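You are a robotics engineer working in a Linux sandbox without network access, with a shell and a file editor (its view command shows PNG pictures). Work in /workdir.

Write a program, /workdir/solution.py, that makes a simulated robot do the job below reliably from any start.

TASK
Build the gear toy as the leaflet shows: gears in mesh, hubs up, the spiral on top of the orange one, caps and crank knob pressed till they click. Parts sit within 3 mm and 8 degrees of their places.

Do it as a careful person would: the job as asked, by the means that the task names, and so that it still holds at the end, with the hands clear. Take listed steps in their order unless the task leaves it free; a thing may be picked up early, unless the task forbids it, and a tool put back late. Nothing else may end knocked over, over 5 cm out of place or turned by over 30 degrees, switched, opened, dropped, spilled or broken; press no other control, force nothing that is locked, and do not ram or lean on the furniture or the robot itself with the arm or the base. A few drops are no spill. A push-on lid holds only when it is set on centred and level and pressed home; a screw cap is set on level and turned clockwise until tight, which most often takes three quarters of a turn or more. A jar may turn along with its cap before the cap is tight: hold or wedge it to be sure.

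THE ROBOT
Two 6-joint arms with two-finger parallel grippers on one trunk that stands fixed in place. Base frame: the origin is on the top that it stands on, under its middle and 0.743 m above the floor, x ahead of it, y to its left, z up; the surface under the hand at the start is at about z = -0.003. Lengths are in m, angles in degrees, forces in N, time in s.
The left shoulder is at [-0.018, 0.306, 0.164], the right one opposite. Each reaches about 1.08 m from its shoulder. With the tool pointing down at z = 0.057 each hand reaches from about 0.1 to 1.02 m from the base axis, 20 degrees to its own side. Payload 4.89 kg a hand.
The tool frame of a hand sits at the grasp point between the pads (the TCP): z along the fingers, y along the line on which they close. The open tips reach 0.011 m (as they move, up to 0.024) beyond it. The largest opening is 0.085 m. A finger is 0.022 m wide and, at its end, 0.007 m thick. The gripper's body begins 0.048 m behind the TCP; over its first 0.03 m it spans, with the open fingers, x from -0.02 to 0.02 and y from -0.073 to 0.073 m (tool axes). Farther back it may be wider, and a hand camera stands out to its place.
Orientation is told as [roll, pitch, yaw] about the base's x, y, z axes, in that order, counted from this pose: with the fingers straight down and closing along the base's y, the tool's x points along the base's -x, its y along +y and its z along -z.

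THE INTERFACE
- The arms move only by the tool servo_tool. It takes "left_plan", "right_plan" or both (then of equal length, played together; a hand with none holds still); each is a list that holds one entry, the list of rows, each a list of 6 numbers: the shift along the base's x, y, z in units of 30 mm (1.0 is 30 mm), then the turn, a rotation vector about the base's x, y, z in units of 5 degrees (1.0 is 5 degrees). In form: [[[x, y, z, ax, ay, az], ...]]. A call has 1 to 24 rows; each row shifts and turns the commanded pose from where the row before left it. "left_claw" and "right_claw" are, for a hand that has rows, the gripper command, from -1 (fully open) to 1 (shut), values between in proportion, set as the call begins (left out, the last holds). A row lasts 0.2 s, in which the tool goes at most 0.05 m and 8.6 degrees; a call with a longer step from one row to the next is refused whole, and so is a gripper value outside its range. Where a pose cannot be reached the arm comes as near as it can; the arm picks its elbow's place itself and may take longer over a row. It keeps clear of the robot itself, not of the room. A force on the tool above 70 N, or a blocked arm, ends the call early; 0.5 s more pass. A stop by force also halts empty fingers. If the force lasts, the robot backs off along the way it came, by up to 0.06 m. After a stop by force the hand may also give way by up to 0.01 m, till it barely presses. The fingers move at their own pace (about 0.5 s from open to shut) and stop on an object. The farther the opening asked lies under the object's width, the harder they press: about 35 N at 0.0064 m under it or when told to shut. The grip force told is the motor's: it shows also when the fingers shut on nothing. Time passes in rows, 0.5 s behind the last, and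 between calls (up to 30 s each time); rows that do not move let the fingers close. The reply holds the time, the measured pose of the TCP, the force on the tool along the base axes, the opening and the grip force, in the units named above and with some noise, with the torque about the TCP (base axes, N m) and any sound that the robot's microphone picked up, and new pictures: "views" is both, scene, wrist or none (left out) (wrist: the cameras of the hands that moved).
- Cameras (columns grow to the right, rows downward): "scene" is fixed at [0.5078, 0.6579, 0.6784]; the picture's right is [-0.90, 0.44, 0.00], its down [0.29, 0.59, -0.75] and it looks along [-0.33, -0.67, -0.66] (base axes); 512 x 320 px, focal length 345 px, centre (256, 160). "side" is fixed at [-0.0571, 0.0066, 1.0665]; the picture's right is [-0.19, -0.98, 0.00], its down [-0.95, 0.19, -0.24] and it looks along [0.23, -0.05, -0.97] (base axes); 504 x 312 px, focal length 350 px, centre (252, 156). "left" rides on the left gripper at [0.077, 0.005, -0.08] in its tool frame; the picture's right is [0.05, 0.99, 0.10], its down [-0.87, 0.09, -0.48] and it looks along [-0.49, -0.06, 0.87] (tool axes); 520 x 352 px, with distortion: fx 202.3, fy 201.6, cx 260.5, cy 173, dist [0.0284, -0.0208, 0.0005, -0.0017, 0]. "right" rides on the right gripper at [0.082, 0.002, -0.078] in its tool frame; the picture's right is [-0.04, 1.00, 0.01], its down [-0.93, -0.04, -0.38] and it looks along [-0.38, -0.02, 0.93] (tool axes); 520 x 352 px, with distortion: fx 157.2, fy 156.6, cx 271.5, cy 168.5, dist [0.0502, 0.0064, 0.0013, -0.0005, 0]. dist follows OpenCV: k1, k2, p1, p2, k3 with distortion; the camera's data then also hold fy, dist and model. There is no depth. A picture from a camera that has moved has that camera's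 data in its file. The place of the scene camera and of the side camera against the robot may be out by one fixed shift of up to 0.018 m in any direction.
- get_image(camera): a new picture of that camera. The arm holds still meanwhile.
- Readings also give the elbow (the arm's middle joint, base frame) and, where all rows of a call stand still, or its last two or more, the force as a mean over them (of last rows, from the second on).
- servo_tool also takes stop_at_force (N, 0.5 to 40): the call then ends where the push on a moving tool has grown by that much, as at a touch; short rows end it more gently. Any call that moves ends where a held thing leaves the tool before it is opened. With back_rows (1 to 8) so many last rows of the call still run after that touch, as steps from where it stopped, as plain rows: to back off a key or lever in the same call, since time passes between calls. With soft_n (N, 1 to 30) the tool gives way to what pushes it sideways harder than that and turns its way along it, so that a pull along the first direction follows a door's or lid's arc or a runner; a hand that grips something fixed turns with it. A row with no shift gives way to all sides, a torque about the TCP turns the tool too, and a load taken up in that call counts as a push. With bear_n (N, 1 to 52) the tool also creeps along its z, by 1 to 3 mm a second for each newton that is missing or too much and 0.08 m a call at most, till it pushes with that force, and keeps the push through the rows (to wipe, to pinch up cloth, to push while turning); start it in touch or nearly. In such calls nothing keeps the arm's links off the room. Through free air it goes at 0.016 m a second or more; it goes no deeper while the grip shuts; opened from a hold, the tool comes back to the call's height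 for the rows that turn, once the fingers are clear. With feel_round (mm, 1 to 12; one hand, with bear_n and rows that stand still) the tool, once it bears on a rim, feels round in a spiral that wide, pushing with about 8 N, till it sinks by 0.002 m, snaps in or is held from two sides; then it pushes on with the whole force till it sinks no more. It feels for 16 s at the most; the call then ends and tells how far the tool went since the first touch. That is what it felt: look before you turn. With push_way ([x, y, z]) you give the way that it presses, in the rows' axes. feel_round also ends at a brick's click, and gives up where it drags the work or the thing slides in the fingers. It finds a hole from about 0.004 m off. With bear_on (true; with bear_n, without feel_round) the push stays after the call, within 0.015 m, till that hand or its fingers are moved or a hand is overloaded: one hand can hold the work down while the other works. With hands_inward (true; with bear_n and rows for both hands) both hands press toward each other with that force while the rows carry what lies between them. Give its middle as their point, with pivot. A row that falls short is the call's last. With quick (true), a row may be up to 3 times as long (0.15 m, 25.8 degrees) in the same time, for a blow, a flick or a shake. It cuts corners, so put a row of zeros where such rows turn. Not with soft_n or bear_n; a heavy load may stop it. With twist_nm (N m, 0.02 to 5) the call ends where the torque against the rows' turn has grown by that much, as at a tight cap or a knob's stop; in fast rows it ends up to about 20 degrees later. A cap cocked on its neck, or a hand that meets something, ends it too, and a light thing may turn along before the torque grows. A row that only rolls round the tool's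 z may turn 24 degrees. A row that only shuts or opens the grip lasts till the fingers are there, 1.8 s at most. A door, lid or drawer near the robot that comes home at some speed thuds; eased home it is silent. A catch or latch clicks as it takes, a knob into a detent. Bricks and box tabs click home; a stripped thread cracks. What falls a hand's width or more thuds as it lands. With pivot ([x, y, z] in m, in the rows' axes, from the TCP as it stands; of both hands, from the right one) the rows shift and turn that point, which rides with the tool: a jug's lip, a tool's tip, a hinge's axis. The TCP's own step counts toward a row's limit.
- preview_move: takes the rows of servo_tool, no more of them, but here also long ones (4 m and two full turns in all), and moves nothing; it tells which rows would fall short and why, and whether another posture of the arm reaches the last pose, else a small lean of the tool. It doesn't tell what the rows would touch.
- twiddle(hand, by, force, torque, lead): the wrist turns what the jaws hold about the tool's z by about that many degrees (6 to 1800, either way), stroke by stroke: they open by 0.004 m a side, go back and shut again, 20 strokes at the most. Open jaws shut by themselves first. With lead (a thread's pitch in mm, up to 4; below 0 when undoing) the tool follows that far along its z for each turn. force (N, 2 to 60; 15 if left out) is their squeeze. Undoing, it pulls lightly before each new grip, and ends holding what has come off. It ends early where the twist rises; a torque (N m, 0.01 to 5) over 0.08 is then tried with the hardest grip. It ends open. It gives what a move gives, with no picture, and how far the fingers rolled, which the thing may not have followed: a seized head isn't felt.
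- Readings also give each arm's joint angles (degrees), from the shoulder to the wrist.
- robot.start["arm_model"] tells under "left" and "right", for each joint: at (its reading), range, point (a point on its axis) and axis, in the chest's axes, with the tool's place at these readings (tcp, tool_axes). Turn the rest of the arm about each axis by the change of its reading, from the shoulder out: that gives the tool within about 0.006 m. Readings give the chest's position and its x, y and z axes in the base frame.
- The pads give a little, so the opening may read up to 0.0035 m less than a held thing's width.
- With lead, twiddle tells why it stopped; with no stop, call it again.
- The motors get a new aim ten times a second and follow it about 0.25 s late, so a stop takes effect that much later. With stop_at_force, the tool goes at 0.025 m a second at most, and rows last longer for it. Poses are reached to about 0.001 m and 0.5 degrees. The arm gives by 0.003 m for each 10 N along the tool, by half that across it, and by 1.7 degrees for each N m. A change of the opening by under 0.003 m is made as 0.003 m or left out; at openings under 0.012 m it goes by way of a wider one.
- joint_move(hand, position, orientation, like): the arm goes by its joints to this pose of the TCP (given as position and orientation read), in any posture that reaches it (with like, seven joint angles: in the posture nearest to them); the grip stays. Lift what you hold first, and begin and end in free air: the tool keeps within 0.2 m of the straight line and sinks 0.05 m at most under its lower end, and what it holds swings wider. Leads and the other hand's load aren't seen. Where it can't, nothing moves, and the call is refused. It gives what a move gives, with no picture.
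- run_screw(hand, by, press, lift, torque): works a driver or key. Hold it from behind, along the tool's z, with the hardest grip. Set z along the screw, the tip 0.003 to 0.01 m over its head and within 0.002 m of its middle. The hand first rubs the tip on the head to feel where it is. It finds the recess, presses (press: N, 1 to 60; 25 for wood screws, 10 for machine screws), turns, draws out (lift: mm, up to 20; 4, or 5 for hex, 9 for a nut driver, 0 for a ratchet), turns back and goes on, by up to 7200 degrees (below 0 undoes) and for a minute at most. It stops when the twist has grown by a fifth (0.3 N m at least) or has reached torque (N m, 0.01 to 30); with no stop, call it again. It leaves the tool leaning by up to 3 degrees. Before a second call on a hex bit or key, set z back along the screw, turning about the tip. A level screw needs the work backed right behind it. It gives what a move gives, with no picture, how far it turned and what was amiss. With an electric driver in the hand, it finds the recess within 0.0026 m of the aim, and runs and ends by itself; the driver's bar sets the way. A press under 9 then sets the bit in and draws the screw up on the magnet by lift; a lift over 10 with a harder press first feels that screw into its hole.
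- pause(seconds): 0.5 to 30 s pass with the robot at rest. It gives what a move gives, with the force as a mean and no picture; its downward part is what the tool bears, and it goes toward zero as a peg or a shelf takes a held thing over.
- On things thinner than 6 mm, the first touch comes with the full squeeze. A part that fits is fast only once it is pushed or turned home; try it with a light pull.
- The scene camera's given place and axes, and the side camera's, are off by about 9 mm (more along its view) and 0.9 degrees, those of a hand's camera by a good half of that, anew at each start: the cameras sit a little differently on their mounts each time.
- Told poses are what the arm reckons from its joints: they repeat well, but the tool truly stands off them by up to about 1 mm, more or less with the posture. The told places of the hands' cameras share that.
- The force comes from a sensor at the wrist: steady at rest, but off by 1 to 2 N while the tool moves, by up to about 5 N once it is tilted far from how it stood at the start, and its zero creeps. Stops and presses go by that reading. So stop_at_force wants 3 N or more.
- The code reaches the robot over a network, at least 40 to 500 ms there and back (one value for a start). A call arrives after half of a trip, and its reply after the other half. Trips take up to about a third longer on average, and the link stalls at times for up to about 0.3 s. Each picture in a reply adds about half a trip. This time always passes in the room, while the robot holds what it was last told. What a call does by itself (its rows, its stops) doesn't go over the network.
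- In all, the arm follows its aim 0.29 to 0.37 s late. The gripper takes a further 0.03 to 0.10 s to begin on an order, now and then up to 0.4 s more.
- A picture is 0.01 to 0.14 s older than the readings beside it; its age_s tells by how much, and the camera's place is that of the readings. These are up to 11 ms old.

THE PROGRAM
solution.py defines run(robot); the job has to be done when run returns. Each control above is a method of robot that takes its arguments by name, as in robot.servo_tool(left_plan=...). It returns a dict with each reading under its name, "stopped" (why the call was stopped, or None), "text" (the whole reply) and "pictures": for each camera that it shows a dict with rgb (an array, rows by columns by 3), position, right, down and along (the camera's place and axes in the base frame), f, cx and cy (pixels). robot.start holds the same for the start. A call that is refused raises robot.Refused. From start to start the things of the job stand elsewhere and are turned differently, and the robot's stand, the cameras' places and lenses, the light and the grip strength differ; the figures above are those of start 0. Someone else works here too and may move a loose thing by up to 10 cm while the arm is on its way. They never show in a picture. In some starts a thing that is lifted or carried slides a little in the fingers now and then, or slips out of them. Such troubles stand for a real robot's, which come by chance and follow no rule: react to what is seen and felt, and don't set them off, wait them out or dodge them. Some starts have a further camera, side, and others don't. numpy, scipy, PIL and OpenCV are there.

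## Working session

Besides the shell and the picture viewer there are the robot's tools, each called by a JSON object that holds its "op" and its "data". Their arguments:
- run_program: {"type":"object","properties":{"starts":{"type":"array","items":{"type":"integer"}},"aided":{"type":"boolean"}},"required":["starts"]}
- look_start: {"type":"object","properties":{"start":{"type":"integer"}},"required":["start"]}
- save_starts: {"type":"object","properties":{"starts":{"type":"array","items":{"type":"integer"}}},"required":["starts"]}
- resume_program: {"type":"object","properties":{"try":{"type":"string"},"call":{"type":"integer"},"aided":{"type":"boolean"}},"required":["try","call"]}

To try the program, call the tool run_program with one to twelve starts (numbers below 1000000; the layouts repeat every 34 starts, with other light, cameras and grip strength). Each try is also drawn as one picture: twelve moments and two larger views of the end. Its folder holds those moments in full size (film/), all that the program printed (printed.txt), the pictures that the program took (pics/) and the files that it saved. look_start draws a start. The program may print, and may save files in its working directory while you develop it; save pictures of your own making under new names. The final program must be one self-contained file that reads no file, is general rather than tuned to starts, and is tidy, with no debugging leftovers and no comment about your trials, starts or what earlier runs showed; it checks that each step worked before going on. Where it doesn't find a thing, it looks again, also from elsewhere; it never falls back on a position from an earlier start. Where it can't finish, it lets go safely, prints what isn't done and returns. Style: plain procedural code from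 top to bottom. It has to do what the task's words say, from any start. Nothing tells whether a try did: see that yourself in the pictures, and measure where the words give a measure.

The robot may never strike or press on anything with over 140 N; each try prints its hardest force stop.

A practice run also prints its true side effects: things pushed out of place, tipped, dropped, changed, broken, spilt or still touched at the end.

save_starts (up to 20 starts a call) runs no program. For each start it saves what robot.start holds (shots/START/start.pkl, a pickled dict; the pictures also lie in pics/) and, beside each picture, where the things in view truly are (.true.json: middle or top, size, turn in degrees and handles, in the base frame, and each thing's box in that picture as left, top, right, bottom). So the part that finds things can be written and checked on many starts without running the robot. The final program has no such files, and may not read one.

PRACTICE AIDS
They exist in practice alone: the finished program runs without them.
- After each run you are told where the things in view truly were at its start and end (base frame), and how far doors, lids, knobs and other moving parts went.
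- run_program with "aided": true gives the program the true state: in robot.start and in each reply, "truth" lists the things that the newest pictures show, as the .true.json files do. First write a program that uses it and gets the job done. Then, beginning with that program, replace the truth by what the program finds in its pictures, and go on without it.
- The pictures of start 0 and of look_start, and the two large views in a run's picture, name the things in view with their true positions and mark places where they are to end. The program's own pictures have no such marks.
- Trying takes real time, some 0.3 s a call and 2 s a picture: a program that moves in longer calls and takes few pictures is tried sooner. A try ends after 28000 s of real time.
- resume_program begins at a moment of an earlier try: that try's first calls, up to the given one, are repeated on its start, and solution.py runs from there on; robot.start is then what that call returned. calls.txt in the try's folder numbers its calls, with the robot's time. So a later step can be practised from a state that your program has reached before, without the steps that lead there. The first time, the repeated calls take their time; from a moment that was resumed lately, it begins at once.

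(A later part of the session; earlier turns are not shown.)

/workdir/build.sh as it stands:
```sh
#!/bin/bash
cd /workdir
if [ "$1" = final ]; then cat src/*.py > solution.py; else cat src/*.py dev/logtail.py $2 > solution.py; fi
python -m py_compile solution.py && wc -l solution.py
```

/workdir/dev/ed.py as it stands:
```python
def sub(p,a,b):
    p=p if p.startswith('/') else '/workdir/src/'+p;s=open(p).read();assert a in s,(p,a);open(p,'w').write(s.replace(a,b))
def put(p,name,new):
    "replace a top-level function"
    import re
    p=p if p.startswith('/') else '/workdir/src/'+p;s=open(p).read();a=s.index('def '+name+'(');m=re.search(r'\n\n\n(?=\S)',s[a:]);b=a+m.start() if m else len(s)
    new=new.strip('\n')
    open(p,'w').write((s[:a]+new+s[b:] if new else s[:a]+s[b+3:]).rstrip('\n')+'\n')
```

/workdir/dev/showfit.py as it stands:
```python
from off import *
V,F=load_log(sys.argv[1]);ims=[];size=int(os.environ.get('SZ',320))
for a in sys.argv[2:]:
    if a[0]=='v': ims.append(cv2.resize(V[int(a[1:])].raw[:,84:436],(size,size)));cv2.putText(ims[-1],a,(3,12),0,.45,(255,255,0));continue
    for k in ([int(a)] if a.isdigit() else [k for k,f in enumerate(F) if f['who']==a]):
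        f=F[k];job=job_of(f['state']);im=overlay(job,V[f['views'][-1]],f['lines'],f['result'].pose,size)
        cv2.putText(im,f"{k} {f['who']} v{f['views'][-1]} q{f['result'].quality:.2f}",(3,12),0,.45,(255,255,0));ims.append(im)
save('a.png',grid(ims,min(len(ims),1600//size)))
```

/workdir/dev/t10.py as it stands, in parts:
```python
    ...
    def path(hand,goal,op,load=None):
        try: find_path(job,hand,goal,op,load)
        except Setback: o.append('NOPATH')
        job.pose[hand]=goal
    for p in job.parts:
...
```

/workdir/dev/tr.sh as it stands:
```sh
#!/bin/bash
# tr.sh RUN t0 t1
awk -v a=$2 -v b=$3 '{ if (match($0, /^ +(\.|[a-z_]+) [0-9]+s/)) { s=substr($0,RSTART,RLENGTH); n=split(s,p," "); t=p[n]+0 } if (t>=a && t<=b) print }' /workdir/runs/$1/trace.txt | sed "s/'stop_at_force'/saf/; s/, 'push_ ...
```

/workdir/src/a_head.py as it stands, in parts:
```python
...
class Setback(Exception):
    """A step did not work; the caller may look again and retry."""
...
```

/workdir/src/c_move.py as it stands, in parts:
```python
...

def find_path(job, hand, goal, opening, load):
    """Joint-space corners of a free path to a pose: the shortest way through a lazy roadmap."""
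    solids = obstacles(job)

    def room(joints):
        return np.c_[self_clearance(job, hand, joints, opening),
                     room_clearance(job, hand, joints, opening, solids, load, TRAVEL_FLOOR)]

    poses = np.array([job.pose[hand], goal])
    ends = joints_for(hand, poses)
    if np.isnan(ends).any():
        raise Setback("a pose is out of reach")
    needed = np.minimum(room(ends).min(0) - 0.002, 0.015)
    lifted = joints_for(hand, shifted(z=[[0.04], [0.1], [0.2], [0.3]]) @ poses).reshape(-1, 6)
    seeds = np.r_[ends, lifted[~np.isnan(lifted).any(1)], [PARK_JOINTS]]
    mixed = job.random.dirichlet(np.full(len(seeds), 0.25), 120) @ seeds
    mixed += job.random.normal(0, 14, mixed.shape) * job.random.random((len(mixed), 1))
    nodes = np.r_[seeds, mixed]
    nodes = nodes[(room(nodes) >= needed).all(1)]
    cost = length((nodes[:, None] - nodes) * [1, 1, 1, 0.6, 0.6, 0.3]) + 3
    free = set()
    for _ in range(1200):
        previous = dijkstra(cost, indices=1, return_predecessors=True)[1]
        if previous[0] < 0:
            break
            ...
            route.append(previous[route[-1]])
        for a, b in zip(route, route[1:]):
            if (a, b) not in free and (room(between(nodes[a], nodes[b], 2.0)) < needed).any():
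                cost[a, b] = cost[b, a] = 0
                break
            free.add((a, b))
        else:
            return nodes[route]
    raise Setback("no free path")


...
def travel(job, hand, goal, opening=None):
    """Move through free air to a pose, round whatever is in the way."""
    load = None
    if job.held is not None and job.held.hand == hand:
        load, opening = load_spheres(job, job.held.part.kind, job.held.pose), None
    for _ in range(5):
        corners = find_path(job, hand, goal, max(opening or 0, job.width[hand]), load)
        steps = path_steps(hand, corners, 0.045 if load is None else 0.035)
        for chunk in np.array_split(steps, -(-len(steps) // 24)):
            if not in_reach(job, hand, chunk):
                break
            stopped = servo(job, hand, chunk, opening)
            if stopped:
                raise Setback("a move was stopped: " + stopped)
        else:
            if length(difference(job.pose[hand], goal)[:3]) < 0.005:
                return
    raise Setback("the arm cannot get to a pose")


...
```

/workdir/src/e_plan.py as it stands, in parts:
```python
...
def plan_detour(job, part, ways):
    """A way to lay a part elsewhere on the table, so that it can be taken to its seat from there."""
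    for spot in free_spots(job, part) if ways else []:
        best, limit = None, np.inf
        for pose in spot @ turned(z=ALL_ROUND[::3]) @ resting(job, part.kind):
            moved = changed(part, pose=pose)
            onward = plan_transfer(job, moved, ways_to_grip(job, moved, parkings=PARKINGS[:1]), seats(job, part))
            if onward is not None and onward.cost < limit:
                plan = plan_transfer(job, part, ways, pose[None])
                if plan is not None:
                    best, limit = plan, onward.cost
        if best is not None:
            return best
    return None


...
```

```bash
cd /workdir/dev; cat > p1.py <<'E'
from ed import *
sub('c_move.py','def find_path(job, hand, goal, opening, load):\n    """Joint-space corners of a free path to a pose: the shortest way through a lazy roadmap."""','def find_path(job, hand, goal, opening, load, margin):\n    """Joint-space corners of a free path to a pose, if any: the shortest way through a lazy roadmap."""')
sub('c_move.py','- 0.002, 0.015)','- 0.002, margin)')
sub('c_move.py','''    mixed = job.random.dirichlet(np.full(len(seeds), 0.25), 120) @ seeds
''','''    mixed = np.r_[job.random.dirichlet(np.full(len(seeds), 0.25), 100) @ seeds, np.repeat(ends, 25, 0)]
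''')
sub('c_move.py','    raise Setback("no free path")\n','    return None\n')
sub('c_move.py','''    for _ in range(5):
        corners = find_path(job, hand, goal, max(opening or 0, job.width[hand]), load)
''','''    for margin in (0.015, 0.015, 0.01, 0.01, 0.005, 0.005):
        corners = find_path(job, hand, goal, max(opening or 0, job.width[hand]), load, margin)
        if corners is None:
            continue
''')
sub('/workdir/dev/t10.py','''        try: find_path(job,hand,goal,op,load)
        except Setback: o.append('NOPATH')
''','''        for m in (.015,.015,.01,.01,.005,.005):
            if find_path(job,hand,goal,op,load,m) is not None: break
            o.append('NOPATH')
''')
E
python p1.py; python t10.py "[0]"; cd ..; ./build.sh dev
```

```text
0 22 cap:l-30 p0 s0 c6.5 | knob:l45 p0 s0 c6.6
1729 solution.py
```

{"op": "run_program", "data": {"starts": [0,10,21,25,33,7], "aided": true}}

```text
start 0: the program ran to its end; ended at 833 s after 448 calls; force stops 0; side effects: none; picture: runs/022_start0/film.png
truly, at the start (base frame, m): gear board middle [0.213, 0.048, 0.026], turned -96.0 degrees; red gear middle [0.189, 0.287, 0.007], turned -56.0 degrees; yellow gear middle [0.022, -0.138, 0.007], turned -103.0 degrees; blue gear middle [0.213, -0.361, 0.007], turned 82.0 degrees; orange gear middle [0.359, 0.247, 0.007], turned 102.0 degrees; green gear middle [0.36, 0.322, 0.007], turned 7.0 degrees; spiral disc middle [0.085, -0.257, 0.002], turned 125.0 degrees; axle cap middle [0.346, 0.115, 0.005], turned 132.0 degrees; axle cap middle [0.304, -0.042, 0.005], turned 36.0 degrees; axle cap middle [0.071, 0.156, 0.005], turned 8.0 degrees; axle cap middle [0.071, 0.038, 0.005], turned 25.0 degrees; axle cap middle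 [0.382, -0.269, 0.005], turned 118.0 degrees; crank knob middle [0.26, -0.225, 0.005], turned -103.0 degrees; gear toy leaflet middle [0.509, 0.031, 0.135], turned -95.0 degrees
truly, at the end (base frame, m): gear board middle [0.212, 0.048, 0.026], turned -96.0 degrees; red gear middle [0.216, 0.134, 0.027], turned -95.0 degrees; yellow gear middle [0.246, 0.066, 0.027], turned -63.0 degrees; blue gear middle [0.192, 0.03, 0.027], turned 173.0 degrees; orange gear middle [0.225, -0.019, 0.027], turned 138.0 degrees; green gear middle [0.186, -0.05, 0.027], turned -132.0 degrees; spiral disc middle [0.225, -0.019, 0.042], turned 82.0 degrees; axle cap middle [0.246, 0.066, 0.046], turned 120.0 degrees; axle cap middle [0.186, -0.05, 0.046], turned 98.0 degrees; axle cap middle [0.225, -0.019, 0.055], turned 17.0 degrees; axle cap middle [0.192, 0.031, 0.046], turned 101.0 degrees; axle cap middle [0.216, 0.135, 0.046], turned -179.0 degrees; crank knob middle [0.213, 0.102, 0.04], turned 173.0 degrees
148 toy is not where it was; 707 fingers missed knob END 832s cpu 100 views 121

start 10: the program ran to its end; ended at 1127 s after 677 calls; force stops 0; side effects: none; picture: runs/022_start10/film.png
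truly, at the start (base frame, m): gear board middle [0.285, 0.008, 0.024], turned -87.0 degrees; red gear middle [0.129, 0.256, 0.006], turned -147.0 degrees; yellow gear middle [0.318, 0.291, 0.006], turned -79.0 degrees; blue gear middle [0.333, -0.331, 0.006], turned -11.0 degrees; orange gear middle [0.326, -0.251, 0.006], turned -66.0 degrees; green gear middle [0.092, 0.081, 0.006], turned 5.0 degrees; spiral disc middle [0.485, 0.36, 0.0], turned 27.0 degrees; axle cap middle [0.393, 0.161, 0.003], turned 136.0 degrees; axle cap middle [0.382, 0.24, 0.003], turned -103.0 degrees; axle cap middle [0.241, -0.182, 0.003], turned -43.0 degrees; axle cap middle [0.263, -0.242, 0.003], turned 37.0 degrees; axle cap middle [0.16, 0.393, 0.003], turned 57.0 degrees; crank knob middle [0.163, -0.048, 0.004], turned -124.0 degrees; gear toy leaflet middle [0.597, -0.006, 0.12], turned -80.0 degrees
truly, at the end (base frame, m): gear board middle [0.287, 0.01, 0.024], turned -86.0 degrees; red gear middle [0.275, 0.094, 0.025], turned -86.0 degrees; yellow gear middle [0.316, 0.033, 0.025], turned -124.0 degrees; blue gear middle [0.271, -0.01, 0.025], turned 47.0 degrees; orange gear middle [0.311, -0.052, 0.025], turned -120.0 degrees; green gear middle [0.279, -0.088, 0.025], turned -63.0 degrees; spiral disc middle [0.311, -0.052, 0.04], turned -92.0 degrees; axle cap middle [0.316, 0.034, 0.044], turned 120.0 degrees; axle cap middle [0.276, 0.094, 0.044], turned -133.0 degrees; axle cap middle [0.311, -0.052, 0.052], turned -37.0 degrees; axle cap middle [0.271, -0.01, 0.044], turned 69.0 degrees; axle cap middle [0.16, 0.393, 0.003], turned 57.0 degrees; crank knob middle [0.163, -0.048, 0.004], turned -124.0 degrees
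144 ! slid red [-1. -1.  5.] 1; 302 ! slip 3s after grip in ['install', 'pick', 'rise'] [93. 81. 92.]; 302 green slipped out of fingers; 619 fingers missed cap of green; 689 fingers missed cap of green; 764 fingers missed cap of green; 836 fingers missed cap of green; 906 fingers missed cap of green; 980 fingers missed cap of green; 1048 fingers missed cap of green; 1117 fingers missed cap of green; 1127 Not done: cap of green, knob END 1127s cpu 116 views 179

start 21: the program ran to its end; ended at 727 s after 411 calls; force stops 0; side effects: none; picture: runs/022_start21/film.png
truly, at the start (base frame, m): gear board middle [0.317, 0.015, 0.023], turned -84.0 degrees; red gear middle [0.178, 0.281, 0.005], turned 50.0 degrees; yellow gear middle [0.152, -0.243, 0.005], turned -97.0 degrees; blue gear middle [0.309, 0.315, 0.005], turned 177.0 degrees; orange gear middle [0.357, -0.19, 0.005], turned 163.0 degrees; green gear middle [0.266, 0.411, 0.005], turned -75.0 degrees; spiral disc middle [0.203, -0.368, -0.001], turned 88.0 degrees; axle cap middle [0.205, 0.087, 0.002], turned -18.0 degrees; axle cap middle [0.131, 0.003, 0.002], turned -76.0 degrees; axle cap middle [0.432, 0.071, 0.002], turned -60.0 degrees; axle cap middle [0.521, -0.243, 0.002], turned -27.0 degrees; axle cap middle [0.46, -0.057, 0.002], turned -109.0 degrees; crank knob middle [0.34, 0.208, 0.003], turned -177.0 degrees; gear toy leaflet middle [0.577, 0.047, 0.123], turned -83.0 degrees
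truly, at the end (base frame, m): gear board middle [0.317, 0.015, 0.023], turned -84.0 degrees; red gear middle [0.303, 0.097, 0.024], turned -84.0 degrees; yellow gear middle [0.345, 0.04, 0.024], turned -47.0 degrees; blue gear middle [0.302, -0.005, 0.024], turned 115.0 degrees; orange gear middle [0.344, -0.045, 0.024], turned 111.0 degrees; green gear middle [0.313, -0.082, 0.024], turned -93.0 degrees; spiral disc middle [0.344, -0.045, 0.038], turned -86.0 degrees; axle cap middle [0.314, -0.082, 0.042], turned 1.0 degrees; axle cap middle [0.343, -0.045, 0.051], turned -176.0 degrees; axle cap middle [0.302, -0.005, 0.042], turned -72.0 degrees; axle cap middle [0.302, 0.097, 0.042], turned 14.0 degrees; axle cap middle [0.345, 0.04, 0.042], turned -96.0 degrees; crank knob middle [0.306, 0.066, 0.036], turned -114.0 degrees
259 orange is not where it was; press knob END 727s cpu 67 views 106

start 25: the program ran to its end; ended at 1105 s after 522 calls; force stops 0; side effects: none; picture: runs/022_start25/film.png
truly, at the start (base frame, m): gear board middle [0.274, -0.023, 0.021], turned -89.0 degrees; red gear middle [0.114, 0.172, 0.002], turned -125.0 degrees; yellow gear middle [0.196, -0.253, 0.002], turned -26.0 degrees; blue gear middle [0.383, -0.283, 0.002], turned -3.0 degrees; orange gear middle [0.163, 0.369, 0.002], turned 12.0 degrees; green gear middle [0.297, 0.269, 0.002], turned -34.0 degrees; spiral disc middle [0.409, 0.29, -0.004], turned 14.0 degrees; axle cap middle [0.435, -0.36, -0.001], turned 75.0 degrees; axle cap middle [0.099, -0.07, -0.001], turned 7.0 degrees; axle cap middle [0.255, -0.246, -0.001], turned 86.0 degrees; axle cap middle [0.389, 0.1, -0.001], turned -138.0 degrees; axle cap middle [0.432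, -0.078, -0.001], turned 170.0 degrees; crank knob middle [0.467, -0.275, 0.0], turned 55.0 degrees; gear toy leaflet middle [0.585, -0.043, 0.134], turned -87.0 degrees
truly, at the end (base frame, m): gear board middle [0.276, -0.022, 0.021], turned -89.0 degrees; red gear middle [0.268, 0.065, 0.022], turned -89.0 degrees; yellow gear middle [0.307, 0.001, 0.022], turned 55.0 degrees; blue gear middle [0.258, -0.041, 0.022], turned 44.0 degrees; orange gear middle [0.297, -0.088, 0.022], turned 13.0 degrees; green gear middle [0.262, -0.124, 0.022], turned -67.0 degrees; spiral disc middle [0.297, -0.088, 0.037], turned -89.0 degrees; axle cap middle [0.268, 0.065, 0.041], turned 134.0 degrees; axle cap middle [0.262, -0.123, 0.041], turned 27.0 degrees; axle cap middle [0.297, -0.087, 0.05], turned 111.0 degrees; axle cap middle [0.258, -0.042, 0.041], turned -166.0 degrees; axle cap middle [0.307, 0.001, 0.041], turned -162.0 degrees; crank knob middle [0.27, 0.033, 0.036], turned -109.0 degrees
178 toy is not where it was; 293 toy is not where it was; 810 ! off cap [-2.  3.  2.] 1 0; 815 ! off cap [-2.  3.  3.] 0 1; detour; 992 ! off knob [-3. -1. -4.] 85 90; 999 ! off knob [-0.  3. -3.] 0 5; 1004 ! off knob [ 1.  3. -3.] 0 5 END 1105s cpu 85 views 126

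start 33: the program ran to its end; ended at 1218 s after 693 calls; force stops 0; side effects: none; picture: runs/022_start33/film.png
truly, at the start (base frame, m): gear board middle [0.329, -0.037, 0.019], turned -87.0 degrees; red gear middle [0.413, -0.341, 0.001], turned -31.0 degrees; yellow gear middle [0.241, -0.31, 0.001], turned 100.0 degrees; blue gear middle [0.241, 0.243, 0.001], turned 129.0 degrees; orange gear middle [0.464, -0.074, 0.001], turned -104.0 degrees; green gear middle [0.431, 0.392, 0.001], turned -113.0 degrees; spiral disc middle [0.231, -0.416, -0.005], turned 163.0 degrees; axle cap middle [0.03, 0.126, -0.002], turned 161.0 degrees; axle cap middle [0.317, 0.343, -0.002], turned 177.0 degrees; axle cap middle [0.355, -0.211, -0.002], turned -137.0 degrees; axle cap middle [0.426, 0.314, -0.002], turned 127.0 degrees; axle cap middle [0.382, 0.165, -0.002], turned -41.0 degrees; crank knob middle [0.083, -0.09, -0.001], turned -121.0 degrees; gear toy leaflet middle [0.602, 0.0, 0.133], turned -83.0 degrees
truly, at the end (base frame, m): gear board middle [0.33, -0.038, 0.019], turned -87.0 degrees; red gear middle [0.321, 0.043, 0.02], turned -87.0 degrees; yellow gear middle [0.359, -0.016, 0.02], turned -161.0 degrees; blue gear middle [0.314, -0.057, 0.02], turned 114.0 degrees; orange gear middle [0.353, -0.099, 0.02], turned -166.0 degrees; green gear middle [0.321, -0.134, 0.02], turned 116.0 degrees; spiral disc middle [0.353, -0.099, 0.034], turned 87.0 degrees; axle cap middle [0.314, -0.057, 0.037], turned -172.0 degrees; axle cap middle [0.352, -0.099, 0.046], turned 148.0 degrees; axle cap middle [0.321, 0.044, 0.037], turned 175.0 degrees; axle cap middle [0.359, -0.016, 0.037], turned 85.0 degrees; axle cap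 middle [0.321, -0.134, 0.037], turned -69.0 degrees; crank knob middle [0.323, 0.013, 0.032], turned -136.0 degrees
154 toy is not where it was; 850 knob does not find its hole; 914 toy is not where it was; 966 toy is not where it was; 1020 toy is not where it was; 1077 toy is not where it was; press knob END 1218s cpu 100 views 163

start 7: the program ran to its end; ended at 960 s after 545 calls; force stops 0; side effects: none; picture: runs/022_start7/film.png
truly, at the start (base frame, m): gear board middle [0.319, 0.011, 0.02], turned -88.0 degrees; red gear middle [0.429, 0.351, 0.002], turned -177.0 degrees; yellow gear middle [0.434, -0.014, 0.002], turned -11.0 degrees; blue gear middle [0.088, 0.227, 0.002], turned -88.0 degrees; orange gear middle [0.44, -0.152, 0.002], turned 2.0 degrees; green gear middle [0.245, -0.264, 0.002], turned -155.0 degrees; spiral disc middle [0.352, -0.349, -0.003], turned -86.0 degrees; axle cap middle [0.284, 0.317, 0.0], turned -11.0 degrees; axle cap middle [0.157, 0.037, 0.0], turned -67.0 degrees; axle cap middle [0.192, 0.199, 0.0], turned 78.0 degrees; axle cap middle [0.114, -0.121, 0.0], turned -22.0 degrees; axle cap middle [0.184, 0.368, 0.0], turned 177.0 degrees; crank knob middle [0.434, 0.13, 0.0], turned 71.0 degrees; gear toy leaflet middle [0.6, 0.047, 0.133], turned -86.0 degrees
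truly, at the end (base frame, m): gear board middle [0.299, 0.043, 0.02], turned -92.0 degrees; red gear middle [0.297, 0.125, 0.021], turned -92.0 degrees; yellow gear middle [0.329, 0.063, 0.021], turned -52.0 degrees; blue gear middle [0.281, 0.026, 0.021], turned -79.0 degrees; orange gear middle [0.315, -0.018, 0.021], turned -62.0 degrees; green gear middle [0.28, -0.05, 0.021], turned 131.0 degrees; spiral disc middle [0.315, -0.018, 0.035], turned -90.0 degrees; axle cap middle [0.297, 0.125, 0.038], turned -46.0 degrees; axle cap middle [0.157, 0.037, 0.0], turned -67.0 degrees; axle cap middle [0.281, 0.026, 0.038], turned 57.0 degrees; axle cap middle [0.329, 0.063, 0.038], turned -41.0 degrees; axle cap middle [0.325, -0.201, 0.0], turned 143.0 degrees; crank knob middle [0.434, 0.13, 0.0], turned 71.0 degrees
515 ! off cap [-0.  1. 12.] 15 0; 596 cap of orange does not go onto its axle; 652 toy is not where it was; 702 toy is not where it was; 750 toy is not where it was; 802 toy is not where it was; 853 toy is not where it was; 903 toy is not where it was; 954 toy is not where it was; 960 Not done: cap of orange, cap of green, knob END 960s cpu 77 views 151
```

```bash
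cd /workdir; export W=170; dev/tr.sh 022_start0 143 150; echo; dev/tr.sh 022_start25 172 179;  echo; dev/tr.sh 022_start25 288 294; echo; dev/tr.sh 022_start10 135 160; echo; dev/tr.sh 022_start7 505 655 | grep -v find_toy
```

```text
 carry_over 144s (cpu 0.1) (-81, 20)
 fit#18 measure_in_hand v25 [-0.03 -0.28 0. 0. 0. 0.15] q0.62 in0.68 
 fit#19 measure_in_hand v25 [-0.01 -0.42 -0.5 -0.1 -0.07 0.15] q0.63 in0.67 
 measure_in_hand 145s (cpu 0.1) err [ 0.2 -0.8 -0.5] tilt 0 true 0
 fit#20 measure_toy v25 [-0.65 -0.77 -0.02 0. 0. -0. ] q0.94 in0.94 
 fit#21 measure_toy v25 [-0.01 0. -0.02 0. 0. -0. ] q0.94 in0.94 
 . 147s l {saf: 6} [217.2 130.5 89.4] F [0.1, -0.4, 0.0] w 0.0248 
 fit#22 measure_in_hand v26 [-0.14 0.3 0. -0. -0. -0.01] q0.61 in0.73 
 fit#23 measure_in_hand v26 [-0.14 0.12 -0.62 -0.03 0.01 -0.03] q0.64 in0.71 
 measure_in_hand 148s (cpu 0.1) err [-0.3 -1.1 0.2] tilt 0 true 0
 fit#24 measure_toy v26 [-0.13 0.17 -0.02 0. 0. -0.07] q0.93 in0.00 
 fit#25 measure_toy v26 [-0.01 0. -0.02 0. 0. -0.01] q0.93 in0.00 
Setback: the toy is not where it was

 carry_over 172s (cpu 0.1) (-33, 10)
 fit#18 measure_in_hand v25 [-0.2 -0.13 0. -0. 0. -0.01] q0.53 in0.43 
 fit#19 measure_in_hand v25 [ 0.07 -0.36 -1.03 -0.1 -0.16 0.04] q0.54 in0.37 
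 measure_in_hand 174s (cpu 0.1) err [-0.9 0.6 -0.8] tilt 0 true 0
 fit#20 measure_toy v25 [-0.3 0.84 0.02 0. 0. 0.05] q0.94 in0.87 
 fit#21 measure_toy v25 [0. 0.01 0.02 0. 0. 0. ] q0.94 in0.87 
 . 176s l {saf: 6} [268.5 63.6 82.7] F [0.3, 0.1, -1.2] w 0.0255 
 fit#22 measure_in_hand v26 [-0.16 -0.06 0. -0. -0. -0.05] q0.53 in0.43 
 fit#23 measure_in_hand v26 [ 0.08 -0.23 -1.05 -0.19 -0.29 0. ] q0.52 in0.35 
 measure_in_hand 178s (cpu 0.1) err [-1. 0.7 -1.3] tilt 0 true 0
 fit#24 measure_toy v26 [ 0.15 0.08 -0.02 0. 0. -0.02] q0.93 in0.00 
 fit#25 measure_toy v26 [ 0. -0.01 -0.02 0. 0. -0. ] q0.93 in0.00 
Setback: the toy is not where it was

 carry_over 291s (cpu 0.1) (-59, 0)
 fit#44 measure_in_hand v40 [ 0.06 -0.38 0. -0. -0. -0.06] q0.55 in0.47 
 fit#45 measure_in_hand v40 [ 0.12 -0.6 -0.82 0.02 0.01 -0.09] q0.53 in0.43 
 measure_in_hand 293s (cpu 0.1) err [-0.2 0.2 -1.7] tilt 0 true 0
 fit#46 measure_toy v40 [-0.69 1.77 -0.02 0. 0. 0.01] q0.90 in0.00 
 fit#47 measure_toy v40 [-0.01 0.02 -0.01 0. 0. 0. ] q0.91 in0.00 
Setback: the toy is not where it was

 . 135s l {saf: 5.0} [130.5 252.4 33.3] F [-0.5, 1.6, 1.2] w 0.0353 
 . 137s l [130.5 252.4 33.4] F [-0.2, 1.2, 0.4] w 0.0244 
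 fit#16 measure_in_hand v24 [ 0.13 -0.08 0. 0. -0. 0.29] q0.60 in0.48 
 fit#17 measure_in_hand v24 [ 0.13 -0.03 0.08 0.12 -0.08 0.32] q0.59 in0.47 
 measure_in_hand 140s (cpu 0.1) err [-0.3 -0.2 -0.3] tilt 0 true 0
 carry_over 143s (cpu 0.1) (-10, 20)
! slid red [-1. -1. 5.] 1
 fit#18 measure_in_hand v25 [-0.63 -0.07 0. 0. -0. 0.24] q0.20 in0.13 
 fit#19 measure_in_hand v25 [ 0.03 -0.51 -5.04 0.34 -1.4 1.59] q0.56 in0.48 
 measure_in_hand 144s (cpu 0.1) err [ 0.7 0.3 -0.3] tilt 2 true 1
 fit#20 measure_toy v25 [-0.11 -0.18 -0.02 0. 0. 0.01] q0.90 in0.91 
 fit#21 measure_toy v25 [ 0. -0.02 -0.01 0. 0. 0. ] q0.90 in0.91 
 . 146s l {saf: 6} [279.5 91.7 91.9] F [-0.3, 1.3, -0.5] w 0.0241 
 fit#22 measure_in_hand v26 [-0.25 0.12 0. 0. -0. 0.02] q0.56 in0.59 
 fit#23 measure_in_hand v26 [-0.28 0.09 -0.07 0.01 0.16 -0.04] q0.56 in0.57 
 measure_in_hand 148s (cpu 0.2) err [ 0. 0.2 -0.6] tilt 1 true 1
 fit#24 measure_toy v26 [-0.13 0.18 -0.05 0. 0. -0.04] q0.90 in0.91 
 fit#25 measure_toy v26 [ 0. -0.02 -0.03 0. 0. 0. ] q0.90 in0.92 
 . 154s l {saf: 5} [278.9 91.9 57. ] F [-0.4, 0.7, 1.0] w 0.0241 row 19: touch
 slip_onto_axle 154s (cpu 0.0) [-0.57 -0.43 -1.25 0.03 -0.03 0.2 ]
 fit#26 measure_toy v27 [-0.07 -0.13 0.02 0. 0. 0.14] q0.71 in0.62 
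 fit#27 measure_toy v27 [ 0.03 -0.02 0.01 0. 0. -0. ] q0.73 in0.63 
 fit#28 check_seated v27 [-0.18 0.01 -0.77 0. 0. -0.12] q0.49 in0.61 
 fit#29 check_seated v27 [-0.21 0.1 -0.02 0. 0. -1.81] q0.18 in0.61 
 fit#30 check_seated v27 [-0.27 -0.02 -0.42 0. 0. 2.16] q0.19 in0.61 
 plan_transfer 160s (cpu 0.7) ('yellow', ('left', (-10, 0), 1.7, -5.0, [313.9, 31.7, 15.8, -158.1, 0.0]))
 fit#37 measure_again v28 [-0.01 0. 0.03 0. 0. -0.01] q0.60 in0.78 

 measure_in_hand 506s (cpu 0.0) err [ 0. -0.4 0.2] tilt 0 true 0
 carry_over 510s (cpu 0.1) (-46, 30)
 fit#208 measure_in_hand v79 [ 0.04 -0.1 0. -0. -0. 0.03] q0.70 in0.00 
 fit#209 measure_in_hand v79 [-2.27 1.83 4.38 6.26 7.05 -1.08] q0.63 in0.00 
 measure_in_hand 511s (cpu 0.0) err [0.5 0.3 0.4] tilt 0 true 0
 fit#210 measure_toy v79 [ 0.47 -0.13 0.04 0. 0. 0.04] q0.53 in0.40 
 fit#211 measure_toy v79 [ 0. 0.01 0.03 0. 0. -0.01] q0.53 in0.40 
 . 514s l {saf: 6} [345. -54.4 80.4] F [0.9, -1.3, -1.5] w 0.0192 
 fit#212 measure_in_hand v80 [-0.08 0.59 0. 0. 0. -0.06] q0.36 in0.00 
 fit#213 measure_in_hand v80 [-1.79 2.64 11.7 11.71 10.12 1.51] q0.52 in0.00 
! off cap [-0. 1. 12.] 15 0
 measure_in_hand 515s (cpu 0.0) err [-0. 1.5 11.5] tilt 15 true 0
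 fit#214 measure_toy v80 [ 0. 0.01 -0.08 0. 0. -0. ] q0.58 in0.50 
 fit#215 measure_toy v80 [ 0. 0.01 -0.03 0. 0. 0.01] q0.59 in0.51 
 . 521s l {saf: 5} [344.4 -54.2 71.7] F [3.4, -2.2, -0.5] w 0.0192 row 3: touch
 . 522s l {saf: 8} [344.3 -54.2 71.7] F [3.5, -2.7, -0.1] w 0.0192 row 4: touch
 . 540s l {'bear_n': 17.5, 'feel_round': 3} [343.4 -51.1 70.9] F [-3.2, -6.4, 7.7] w 0.0192 went: [-0.0005, 0.0033, -0.0008]
 . 541s l {saf: 8} [343.6 -50.9 70.6] F [0.1, -4.1, 0.2] w 0.0192 row 3: touch
 . 558s l {'bear_n': 17.5, 'feel_round': 4} [343.9 -49.4 70.4] F [2.4, -0.3, 7.5] w 0.0192 went: [-0.0001, 0.0011, -0.0002]
 . 560s l {saf: 8} [344.2 -49.5 70.3] F [1.0, -1.3, 1.1] w 0.0192 row 4: touch
 . 577s l {'bear_n': 17.5, 'feel_round': 5} [345.8 -44.3 66.9] F [0.8, -0.7, 5.8] w 0.0192 went: [0.0021, 0.0052, -0.0031]
 . 578s l {saf: 8} [345.8 -44.2 67.2] F [-0.2, -0.8, 2.9] w 0.0192 row 4: touch
 . 596s l {'bear_n': 17.5, 'feel_round': 6} [343.5 -38.9 59.8] F [1.7, -6.1, 7.7] w 0.0192 went: [-0.0023, 0.005, -0.0074]
Setback: the cap of orange does not go onto its axle
 carry_over 600s (cpu 0.1) (-59, 15)
 . 605s l {saf: 4} [ 327.5 -204.3 20.8] F [0.8, -1.3, -0.5] w 0.0192 row 18: touch
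 fit#237 measure_toy v90 [ 0.09 -0.18 -0.09 0. 0. -0.08] q0.47 in0.24 
 fit#238 measure_toy v90 [-0.01 0.05 -0.05 0. 0. 0. ] q0.47 in0.24 
Setback: the toy is not where it was
 fit#260 measure_toy v100 [ 0.13 -0.11 -0.06 0. 0. -0.08] q0.44 in0.20 
 fit#261 measure_toy v100 [ 0.03 0.05 -0.01 0. 0. 0.01] q0.44 in0.20 
Setback: the toy is not where it was
 fit#283 measure_toy v110 [ 0.07 -0.09 -0.05 0. 0. -0.06] q0.44 in0.21 
 fit#284 measure_toy v110 [-0. 0.02 -0. 0. 0. 0. ] q0.45 in0.21 
Setback: the toy is not where it was
 fit#306 measure_toy v120 [ 0.09 -0.08 -0.13 0. 0. -0.07] q0.47 in0.24 
 fit#307 measure_toy v120 [-0. 0.03 -0.06 0. 0. 0.01] q0.47 in0.24 
Setback: the toy is not where it was
 fit#329 measure_toy v130 [ 0.1 -0.03 -0.1 0. 0. -0.06] q0.48 in0.24 
 fit#330 measure_toy v130 [ 0. 0.03 -0.03 0. 0. 0.01] q0.48 in0.24 
Setback: the toy is not where it was
 fit#352 measure_toy v140 [ 0.04 -0.16 -0.11 0. 0. -0.04] q0.45 in0.24 
 fit#353 measure_toy v140 [ 0.01 0.03 -0.04 0. 0. -0. ] q0.45 in0.24 
Setback: the toy is not where it was
 fit#375 measure_toy v150 [ 0.09 -0.13 -0.12 0. 0. -0.11] q0.47 in0.23 
 fit#376 measure_toy v150 [ 0. 0.05 -0.06 0. 0. 0.01] q0.47 in0.23 
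Setback: the toy is not where it was
Not done: cap of orange, cap of green, knob
```

```bash
cd /workdir; export W=150; dev/tr.sh 022_start0 685 708; echo; dev/tr.sh 022_start0 780 833 | grep -v fit#; echo; dev/tr.sh 022_start33 650 760 | grep -v "fit#\|saf: 4"; grep touch_height runs/022_start33/trace.txt | awk '{printf $5" "}'; echo;  dev/tr.sh 022_start33 1150 1218 | grep -v "fit#\|saf: 4"
```

```text
 plan_transfer 686s (cpu 0.4) ('knob', ('left', (-104, 45), 6.7, -5.0, [213.0, 102.6, 27.0, -96.5, 0.0]))
 fit#263 measure_again v103 [ 0. 0.01 -0.02 0. 0. -0.02] q0.77 in0.52 
 . 702s l {saf: 6} [ 255.4 -245. 49.4] F [-0.5, -1.6, 0.1] w 0.0259 
 fit#264 measure_again v104 [ 0.21 -0.33 -0.03 -0. 0. 0.04] q0.76 in0.54 
 . 705s l {saf: 5.0} [ 254.7 -244.9 35.1] F [0.3, -1.3, 0.3] w 0.0259 left hand out of reach, approached as far as the arm can: row 5 (row 5: the arm 
 . 707s l [ 255.1 -245.3 37.6] F [0.5, -1.6, 7.1] w 0.0 
Setback: the fingers missed the knob
 fit#265 find_toy v114 [-0.63 -0.17 0. 0. 0. 0.03] q0.83 in0.00 
 fit#266 find_toy v114 [-1.93 1.63 0. 0. 0. -0.5 ] q0.84 in0.00 
 fit#267 find_toy v114 [0. 0. 0. 0. 0. 0.05] q0.29 in0.00 
 fit#268 find_toy v114 [ 0. 0. 0. 0. 0. -1.04] q0.07 in0.00 
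 fit#269 find_toy v114 [0. 0. 0. 0. 0. 1.39] q0.07 in0.00 
 fit#274 find_toy v114 [0. 0. 0. 0. 0. 1.48] q0.43 in0.00 
 fit#275 find_toy v114 [ 0. 0. 0. 0. 0. -3.47] q0.13 in0.00 
 fit#276 find_toy v114 [0. 0. 0. 0. 0. 3.35] q0.12 in0.00 
 fit#277 find_toy v114 [ 0. 0. 0. 0. 0. -0.04] q0.33 in0.00 
 fit#278 find_toy v114 [ 0. 0. 0. 0. 0. -2.27] q0.04 in0.00 
 fit#279 find_toy v114 [0. 0. 0. 0. 0. 2.02] q0.05 in0.00 
 fit#280 find_toy v114 [0. 0. 0. 0. 0. 0.] q0.00 in0.00 HIDDEN
 fit#281 find_toy v114 [0. 0. 0. 0. 0. 0.] q0.00 in0.00 HIDDEN
 fit#282 find_toy v114 [0. 0. 0. 0. 0. 0.] q0.00 in0.00 HIDDEN
 fit#283 find_toy v114 [0. 0. 0. 0. 0. 0.17] q0.31 in0.00 
 fit#284 find_toy v114 [ 0. 0. 0. 0. 0. -2.72] q0.08 in0.00 
 fit#285 find_toy v114 [0. 0. 0. 0. 0. 2.13] q0.06 in0.00 
 fit#286 measure_toy v114 [-0.23 -0.1 0.09 0. 0. 0. ] q0.51 in0.33 
 fit#287 measure_toy v114 [-0.01 -0.01 0.06 0. 0. 0.03] q0.51 in0.33 

 . 783s l {saf: 5.0} [ 263.6 -246.5 23.3] F [0.6, -1.3, 0.2] w 0.028 
 . 784s l [ 263.6 -246.6 23.5] F [0.4, -1.4, 0.2] w 0.0164 
 measure_in_hand 787s (cpu 0.1) err [-1. -0.1 -0.1] tilt 90 true 90
 carry_over 793s (cpu 0.1) (53, -45)
 measure_in_hand 794s (cpu 0.1) err [-0.4 -0.4 0.2] tilt 0 true 1
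 . 797s l {saf: 6} [199.8 86.6 71.6] F [0.3, -1.4, -0.4] w 0.0164 
 measure_in_hand 799s (cpu 0.1) err [-0.1 0.2 0.3] tilt 0 true 0
 . 806s l {saf: 4} [199.6 82.3 66.2] F [0.6, -1.7, -0.2] w 0.0164 row 5: touch
 . 808s l {'bear_n': 5.2} [199.6 82.2 66.1] F [0.6, -0.9, 3.7] w 0.0164 
 touch_height 808s (cpu 0.0) 66.1
 . 812s l {saf: 4} [201.1 87.1 64.7] F [1.0, -1.5, -1.1] w 0.0164 row 6: touch
 . 814s l {'bear_n': 5.2} [200.9 87.1 62.9] F [0.2, 0.0, 3.7] w 0.0164 
 touch_height 814s (cpu 0.0) 62.9
 . 819s l {'bear_n': 11.2, 'pivot': [0.0110691095783082, 0.014576930728039506, -0.03959543649706026]} [200.3 87.1 59.3] F [-0.2, -1.7, 11.3] w 0.0164 
The gear toy is built.

 . 651s r {saf: 8} [351.2 -98.7 64.9] F [-0.4, 0.1, 0.8] w 0.0192 row 2: touch
 slip_onto_axle 651s (cpu 0.0) [-0.22 -0.03 0.86 0.11 -0.17 -0.15]
 plan_transfer 656s (cpu 0.2) ('cap of green', ('right', (50, 0), 2.6, -5.0, [319.9, -133.6, 29.6, -87.1, 0.0]))
 . 665s r {saf: 6} [382.6 165.6 42.3] F [-1.0, 0.7, 0.2] w 0.0303 
 . 670s r {saf: 5.0} [381.5 164.5 17. ] F [-0.8, 0.5, 0.1] w 0.0309 
 . 672s r [381.5 164.5 17.1] F [-1.1, 0.3, 0.5] w 0.0195 
 measure_in_hand 675s (cpu 0.0) err [ 0. -0.2 0.2] tilt 0 true 0
 carry_over 678s (cpu 0.1) (23, 0)
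 measure_in_hand 680s (cpu 0.0) err [-0.8 -0.9 -0.2] tilt 0 true 0
 . 683s r {saf: 6} [ 319.1 -133.8 68.1] F [-0.9, 0.2, 0.2] w 0.0195 
 measure_in_hand 684s (cpu 0.0) err [-0.4 -0.9 0.3] tilt 0 true 0
 . 686s r {saf: 5} [ 319.2 -133.6 57.3] F [-0.5, -0.1, 1.6] w 0.0195 row 8: touch
 slip_onto_axle 686s (cpu 0.0) [ 0.67 0.49 1.77 -0.13 0.05 0.13]
 . 688s r {'bear_n': 15.3} [ 319. -133.9 56.2] F [-4.1, -2.0, 15.0] w 0.0195 heard: snap
 plan_transfer 694s (cpu 0.6) ('knob', ('left', (-122, 40), 10.8, 80.0, [320.9, 12.3, 19.1, -86.7, 0.0]))
 . 710s l {saf: 6} [ 74.3 -104.5 44.3] F [-0.2, 1.4, 1.2] w 0.0249 
 . 715s l {saf: 5.0} [ 73.9 -104.4 18.5] F [0.4, 1.3, 1.5] w 0.0249 
 . 717s l [ 73.9 -104.4 18.5] F [0.3, 0.9, 1.5] w 0.0156 
 measure_in_hand 720s (cpu 0.1) err [ 0.9 -0.2 -0.2] tilt 90 true 90
 carry_over 726s (cpu 0.3) (44, -50)
 measure_in_hand 727s (cpu 0.1) err [-0.1 -0.1 -0.5] tilt 0 true 0
 . 730s l {saf: 6} [308.6 0.1 61.3] F [-0.9, 1.2, 1.7] w 0.0156 
 measure_in_hand 731s (cpu 0.1) err [ 0. -0.1 -0.4] tilt 0 true 0
 . 742s l {'bear_n': 7.4} [307.6 -5.1 55.2] F [-0.6, 2.4, 7.3] w 0.0156 
 touch_height 742s (cpu 0.0) 55.2
 . 749s l {'bear_n': 7.4} [307.7 0.3 54.7] F [-0.9, 2.9, 7.3] w 0.0156 
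 touch_height 749s (cpu 0.0) 54.7
 . 755s l {'bear_n': 7.4} [309.6 0.1 55.1] F [-0.2, 1.9, 5.1] w 0.0156 
 touch_height 755s (cpu 0.0) 55.1
55.2 54.7 55.1 55.1 55.3 55.3 55.4 55.2 55.5 55.1 55.1 55.4 55.3 55.2 55.2 55.0 55.2 55.2 56.4 55.4 
 . 1153s l {saf: 5.0} [339.2 190.5 18.6] F [0.0, 0.4, 0.2] w 0.0267 
 . 1155s l [339.2 190.5 18.7] F [0.1, 0.4, 0.5] w 0.0156 
 measure_in_hand 1158s (cpu 0.1) err [ 0.3 0.6 -0. ] tilt 90 true 90
 carry_over 1163s (cpu 0.2) (41, -45)
 measure_in_hand 1164s (cpu 0.1) err [-0.3 0.6 -0.7] tilt 0 true 1
 . 1167s l {saf: 6} [308.3 -0.4 62.5] F [-0.2, 1.2, 2.0] w 0.0156 
 measure_in_hand 1168s (cpu 0.1) err [-0.2 0.5 -0.5] tilt 0 true 0
 . 1179s l {'bear_n': 7.1} [308.1 -5.4 56.4] F [-0.8, 2.2, 7.4] w 0.0156 
 touch_height 1179s (cpu 0.0) 56.4
 . 1185s l {'bear_n': 7.1} [308.1 -0.6 55.4] F [-0.9, 3.1, 7.4] w 0.0156 
 touch_height 1185s (cpu 0.0) 55.4
 . 1190s l {'bear_n': 13.1, 'pivot': [0.014905145957366306, 0.014060757116029398, -0.037768268237445425]} [308.1 -0.5 53.6] F [-2.5, 3.6, 14.2] w 0.01
 . 1198s l [322.2 13.7 104.1] F [-0.3, -0.8, 0.6] w 0.0 
 . 1206s l {'bear_n': 10.6} [322. 12.1 79. ] F [-1.8, -0.4, 10.7] w 0.0 
 . 1208s l {'bear_n': 20.6} [322.6 11.5 78.8] F [-1.5, -0.4, 20.1] w 0.0 
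 . 1210s l {'bear_n': 30.6} [320.4 12.3 74.6] F [-4.3, -0.8, 29.4] w 0.0 heard: snap
 press 1212s (cpu 0.5) None
The gear toy is built.
```

```bash
cd /workdir; export W=330; dev/tr.sh 022_start0 705 705; dev/tr.sh 022_start10 600 690 | grep -v "fit#\|find_parts"; grep plan_transfer runs/022_start10/trace.txt | tail -6 | cut -c1-90;  export W=150; dev/tr.sh 022_start25 975 1105 | grep -v "saf: 4"
```

```text
 . 705s l {saf: 5.0} [ 254.7 -244.9 35.1] F [0.3, -1.3, 0.3] w 0.0259 left hand out of reach, approached as far as the arm can: row 5 (row 5: the arm would meet the robot's body; short by 0.004 m and 0.0 degrees)
 plan_transfer 600s (cpu 0.0) ('cap of green', None)
 plan_detour 600s (cpu 0.0) (None, ('cap of green', None))
 plan_transfer 600s (cpu 0.0) ('cap of green', None)
 plan_detour 600s (cpu 0.0) (None, ('cap of green', None))
 plan_transfer 600s (cpu 0.2) ('cap of green', ('left', (-20, 40), 7.5, -5.0, [279.7, -88.3, 35.8, -86.2, 0.0]))
 . 612s l {saf: 6} [168.9 390.1 91. ] F [-0.4, 1.0, 0.3] w 0.0316 left hand out of reach, approached as far as the arm can: row 4 (row 4: the arm would meet the robot's body; short by 0.005 m and 0.0 degrees)
 . 614s l [168.8 390.1 91. ] F [-0.2, 0.9, 0.3] w 0.0316 left hand out of reach, approached as far as the arm can: row 1 (row 1: the arm would meet the robot's body; short by 0.008 m and 0.0 degrees)
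 . 615s l [168.9 390.1 91. ] F [-0.2, 1.2, 0.4] w 0.0316 left hand out of reach, approached as far as the arm can: row 1 (row 1: the arm would meet the robot's body; short by 0.008 m and 0.0 degrees)
 . 616s l [168.9 390.1 91. ] F [-0.1, 1.4, 0.6] w 0.0316 left hand out of reach, approached as far as the arm can: row 1 (row 1: the arm would meet the robot's body; short by 0.008 m and 0.0 degrees)
 . 617s l {saf: 5.0} [168.9 390.1 91. ] F [-0.3, 1.3, 0.7] w 0.0316 left hand out of reach, approached as far as the arm can: row 1 (row 1: the arm would meet the robot's body; short by 0.004 m and 0.0 degrees)
 . 619s l [168.9 390.1 91. ] F [-0.3, 0.9, 0.5] w 0.0 
Setback: the fingers missed the cap of green
 plan_transfer 666s (cpu 0.0) ('cap of green', None)
 plan_detour 666s (cpu 0.0) (None, ('cap of green', None))
 plan_transfer 666s (cpu 0.0) ('cap of green', None)
 plan_detour 666s (cpu 0.0) (None, ('cap of green', None))
 plan_transfer 666s (cpu 0.1) ('cap of green', ('right', (-190, -20), 7.1, -5.0, [279.4, -88.6, 36.3, -86.1, 0.0]))
 . 682s r {saf: 6} [165. 392.2 96.7] F [-0.9, -0.8, 1.0] w 0.0308 right hand out of reach, approached as far as the arm can: row 3 (row 3: the arm would meet the robot's body; short by 0.005 m and 0.0 degrees)
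 . 684s r [165. 392.2 96.7] F [-0.4, -0.7, 1.1] w 0.0308 right hand out of reach, approached as far as the arm can: row 1 (row 1: the arm would meet the robot's body; short by 0.009 m and 0.0 degrees)
 . 685s r [165. 392.2 96.7] F [-0.1, -0.8, 1.0] w 0.0308 right hand out of reach, approached as far as the arm can: row 1 (row 1: the arm would meet the robot's body; short by 0.009 m and 0.0 degrees)
 . 686s r [165. 392.2 96.7] F [-0.4, -0.8, 1.2] w 0.0308 right hand out of reach, approached as far as the arm can: row 1 (row 1: the arm would meet the robot's body; short by 0.009 m and 0.0 degrees)
 . 687s r {saf: 5.0} [165. 392.2 96.7] F [-0.5, -0.7, 1.3] w 0.0308 right hand out of reach, approached as far as the arm can: row 1 (row 1: the arm would meet the robot's body; short by 0.004 m and 0.0 degrees)
 . 689s r [165. 392.2 96.7] F [-0.6, -0.7, 1.4] w 0.0 
Setback: the fingers missed the cap of green
  plan_transfer 1025s (cpu 0.0) ('cap of green', None)
  plan_transfer 1025s (cpu 0.0) ('cap of green', None)
  plan_transfer 1025s (cpu 0.1) ('cap of green', ('left', (-10, 50), 7.5, -5.0, [279.3, -8
  plan_transfer 1095s (cpu 0.0) ('cap of green', None)
  plan_transfer 1095s (cpu 0.0) ('cap of green', None)
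  plan_transfer 1095s (cpu 0.1) ('cap of green', ('right', (-190, -20), 7.1, -5.0, [279.5,
 . 983s l {saf: 6} [344.4 233.8 40.9] F [1.2, -1.1, -0.5] w 0.0269 
 fit#293 measure_again v121 [ 0.1 0.44 -0.01 0. -0. 0.22] q0.77 in0.38 
 . 987s l {saf: 5.0} [344.1 233.7 16.2] F [1.2, -1.0, -1.2] w 0.0269 
 . 989s l [344.1 233.7 16.3] F [1.3, -1.0, -0.2] w 0.0163 
 fit#294 measure_in_hand v122 [ 0.03 0.19 0. -0. -0. 0.35] q0.48 in0.45 
 fit#295 measure_in_hand v122 [-1.16 -0.75 -4.39 2.49 -3.79 0.19] q0.70 in0.80 
! off knob [-3. -1. -4.] 85 90
 measure_in_hand 992s (cpu 0.1) err [-3. -1.4 -4. ] tilt 85 true 90
 carry_over 998s (cpu 0.2) (61, -31)
 fit#296 measure_in_hand v123 [-0.36 -0.27 0. -0. 0. -0.02] q0.43 in0.42 
 fit#297 measure_in_hand v123 [ 1.86 3.33 -3.11 3.59 -2.5 0.74] q0.29 in0.45 
! off knob [-0. 3. -3.] 0 5
 measure_in_hand 999s (cpu 0.1) err [-0. 2.8 -2.8] tilt 0 true 5
 fit#298 measure_toy v123 [0.24 2.03 0.27 0. 0. 0.16] q0.58 in0.58 
 fit#299 measure_toy v123 [-0.05 -0.04 0.15 0. 0. 0.08] q0.62 in0.61 
 . 1002s l {saf: 6} [259.8 18.5 72.6] F [-1.4, 2.3, 2.5] w 0.0163 
 fit#300 measure_in_hand v124 [-0.31 -0.23 0. 0. 0. 0.02] q0.45 in0.45 
 fit#301 measure_in_hand v124 [ 1.44 2.91 -2.5 2.75 -1.26 -0.4 ] q0.42 in0.54 
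! off knob [ 1. 3. -3.] 0 5
 measure_in_hand 1004s (cpu 0.1) err [ 0.6 2.5 -2.8] tilt 0 true 5
 fit#302 measure_toy v124 [-0.28 0.03 0.09 0. 0. 0.02] q0.58 in0.62 
 fit#303 measure_toy v124 [-0.01 0.02 0.02 0. 0. 0.02] q0.58 in0.62 
 . 1013s l {'bear_n': 8.4} [260.3 14.1 65.7] F [-1.8, 3.3, 8.8] w 0.0163 
 touch_height 1013s (cpu 0.0) 65.7
 . 1022s l {'bear_n': 8.4} [259.7 18.9 65.5] F [-1.8, 2.6, 5.9] w 0.0163 
 touch_height 1022s (cpu 0.0) 65.5
 . 1030s l {'bear_n': 8.4} [261.8 18.7 65.5] F [-2.3, 2.6, 8.8] w 0.0163 
 touch_height 1030s (cpu 0.0) 65.5
 . 1039s l {'bear_n': 8.4} [259.8 20.5 65.4] F [-1.5, 1.9, 8.3] w 0.0163 
 touch_height 1039s (cpu 0.0) 65.4
 . 1047s l {'bear_n': 8.4} [258.5 20.8 65.8] F [-1.3, 0.2, 7.9] w 0.0163 
 touch_height 1047s (cpu 0.0) 65.8
 . 1054s l {'bear_n': 8.4} [257.8 18.6 65.6] F [-2.1, 2.6, 8.4] w 0.0163 
 touch_height 1054s (cpu 0.0) 65.6
 . 1061s l {'bear_n': 8.4} [258.7 16.9 65.8] F [-2.4, 2.4, 8.9] w 0.0163 
 touch_height 1061s (cpu 0.0) 65.8
 . 1069s l {'bear_n': 8.4} [260.4 17. 65.6] F [-2.1, 2.6, 8.4] w 0.0163 
 touch_height 1069s (cpu 0.0) 65.6
 . 1078s l {'bear_n': 8.4} [264. 19.3 65.6] F [-1.6, 2.3, 8.4] w 0.0163 
 touch_height 1078s (cpu 0.0) 65.6
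 . 1085s l {'bear_n': 8.4} [262.7 20.8 59.1] F [-2.3, 2.7, 6.3] w 0.0163 heard: snap
 touch_height 1085s (cpu 0.0) 59.1
 . 1090s l {'bear_n': 14.4, 'pivot': [0.007868933901386876, 0.015335550591906853, -0.04666241313521359]} [262.5 20.6 59. ] F [-2.5, 2.4, 14.4] w 0.016
 fit#304 measure_toy v125 [ 0.57 -0.08 0.09 0. 0. -0.04] q0.55 in0.57 
 fit#305 measure_toy v125 [-0.08 0. 0.06 0. 0. -0.05] q0.57 in0.60 
 fit#306 check_seated v125 [1.29 0.03 1.38 0. 0. 0.57] q0.68 in0.01 
The gear toy is built.
```

```bash
cd /workdir/dev; SZ=380 python showfit.py 022_start25 293 294 295 300; cp a.png b.png;  SZ=380 python showfit.py 022_start7 208 212 213 v80; python -c "
import cv2,numpy as np;cv2.imwrite('a.png',np.vstack([cv2.imread('b.png'),cv2.imread('a.png')]))"
```

```text
(no output)
```

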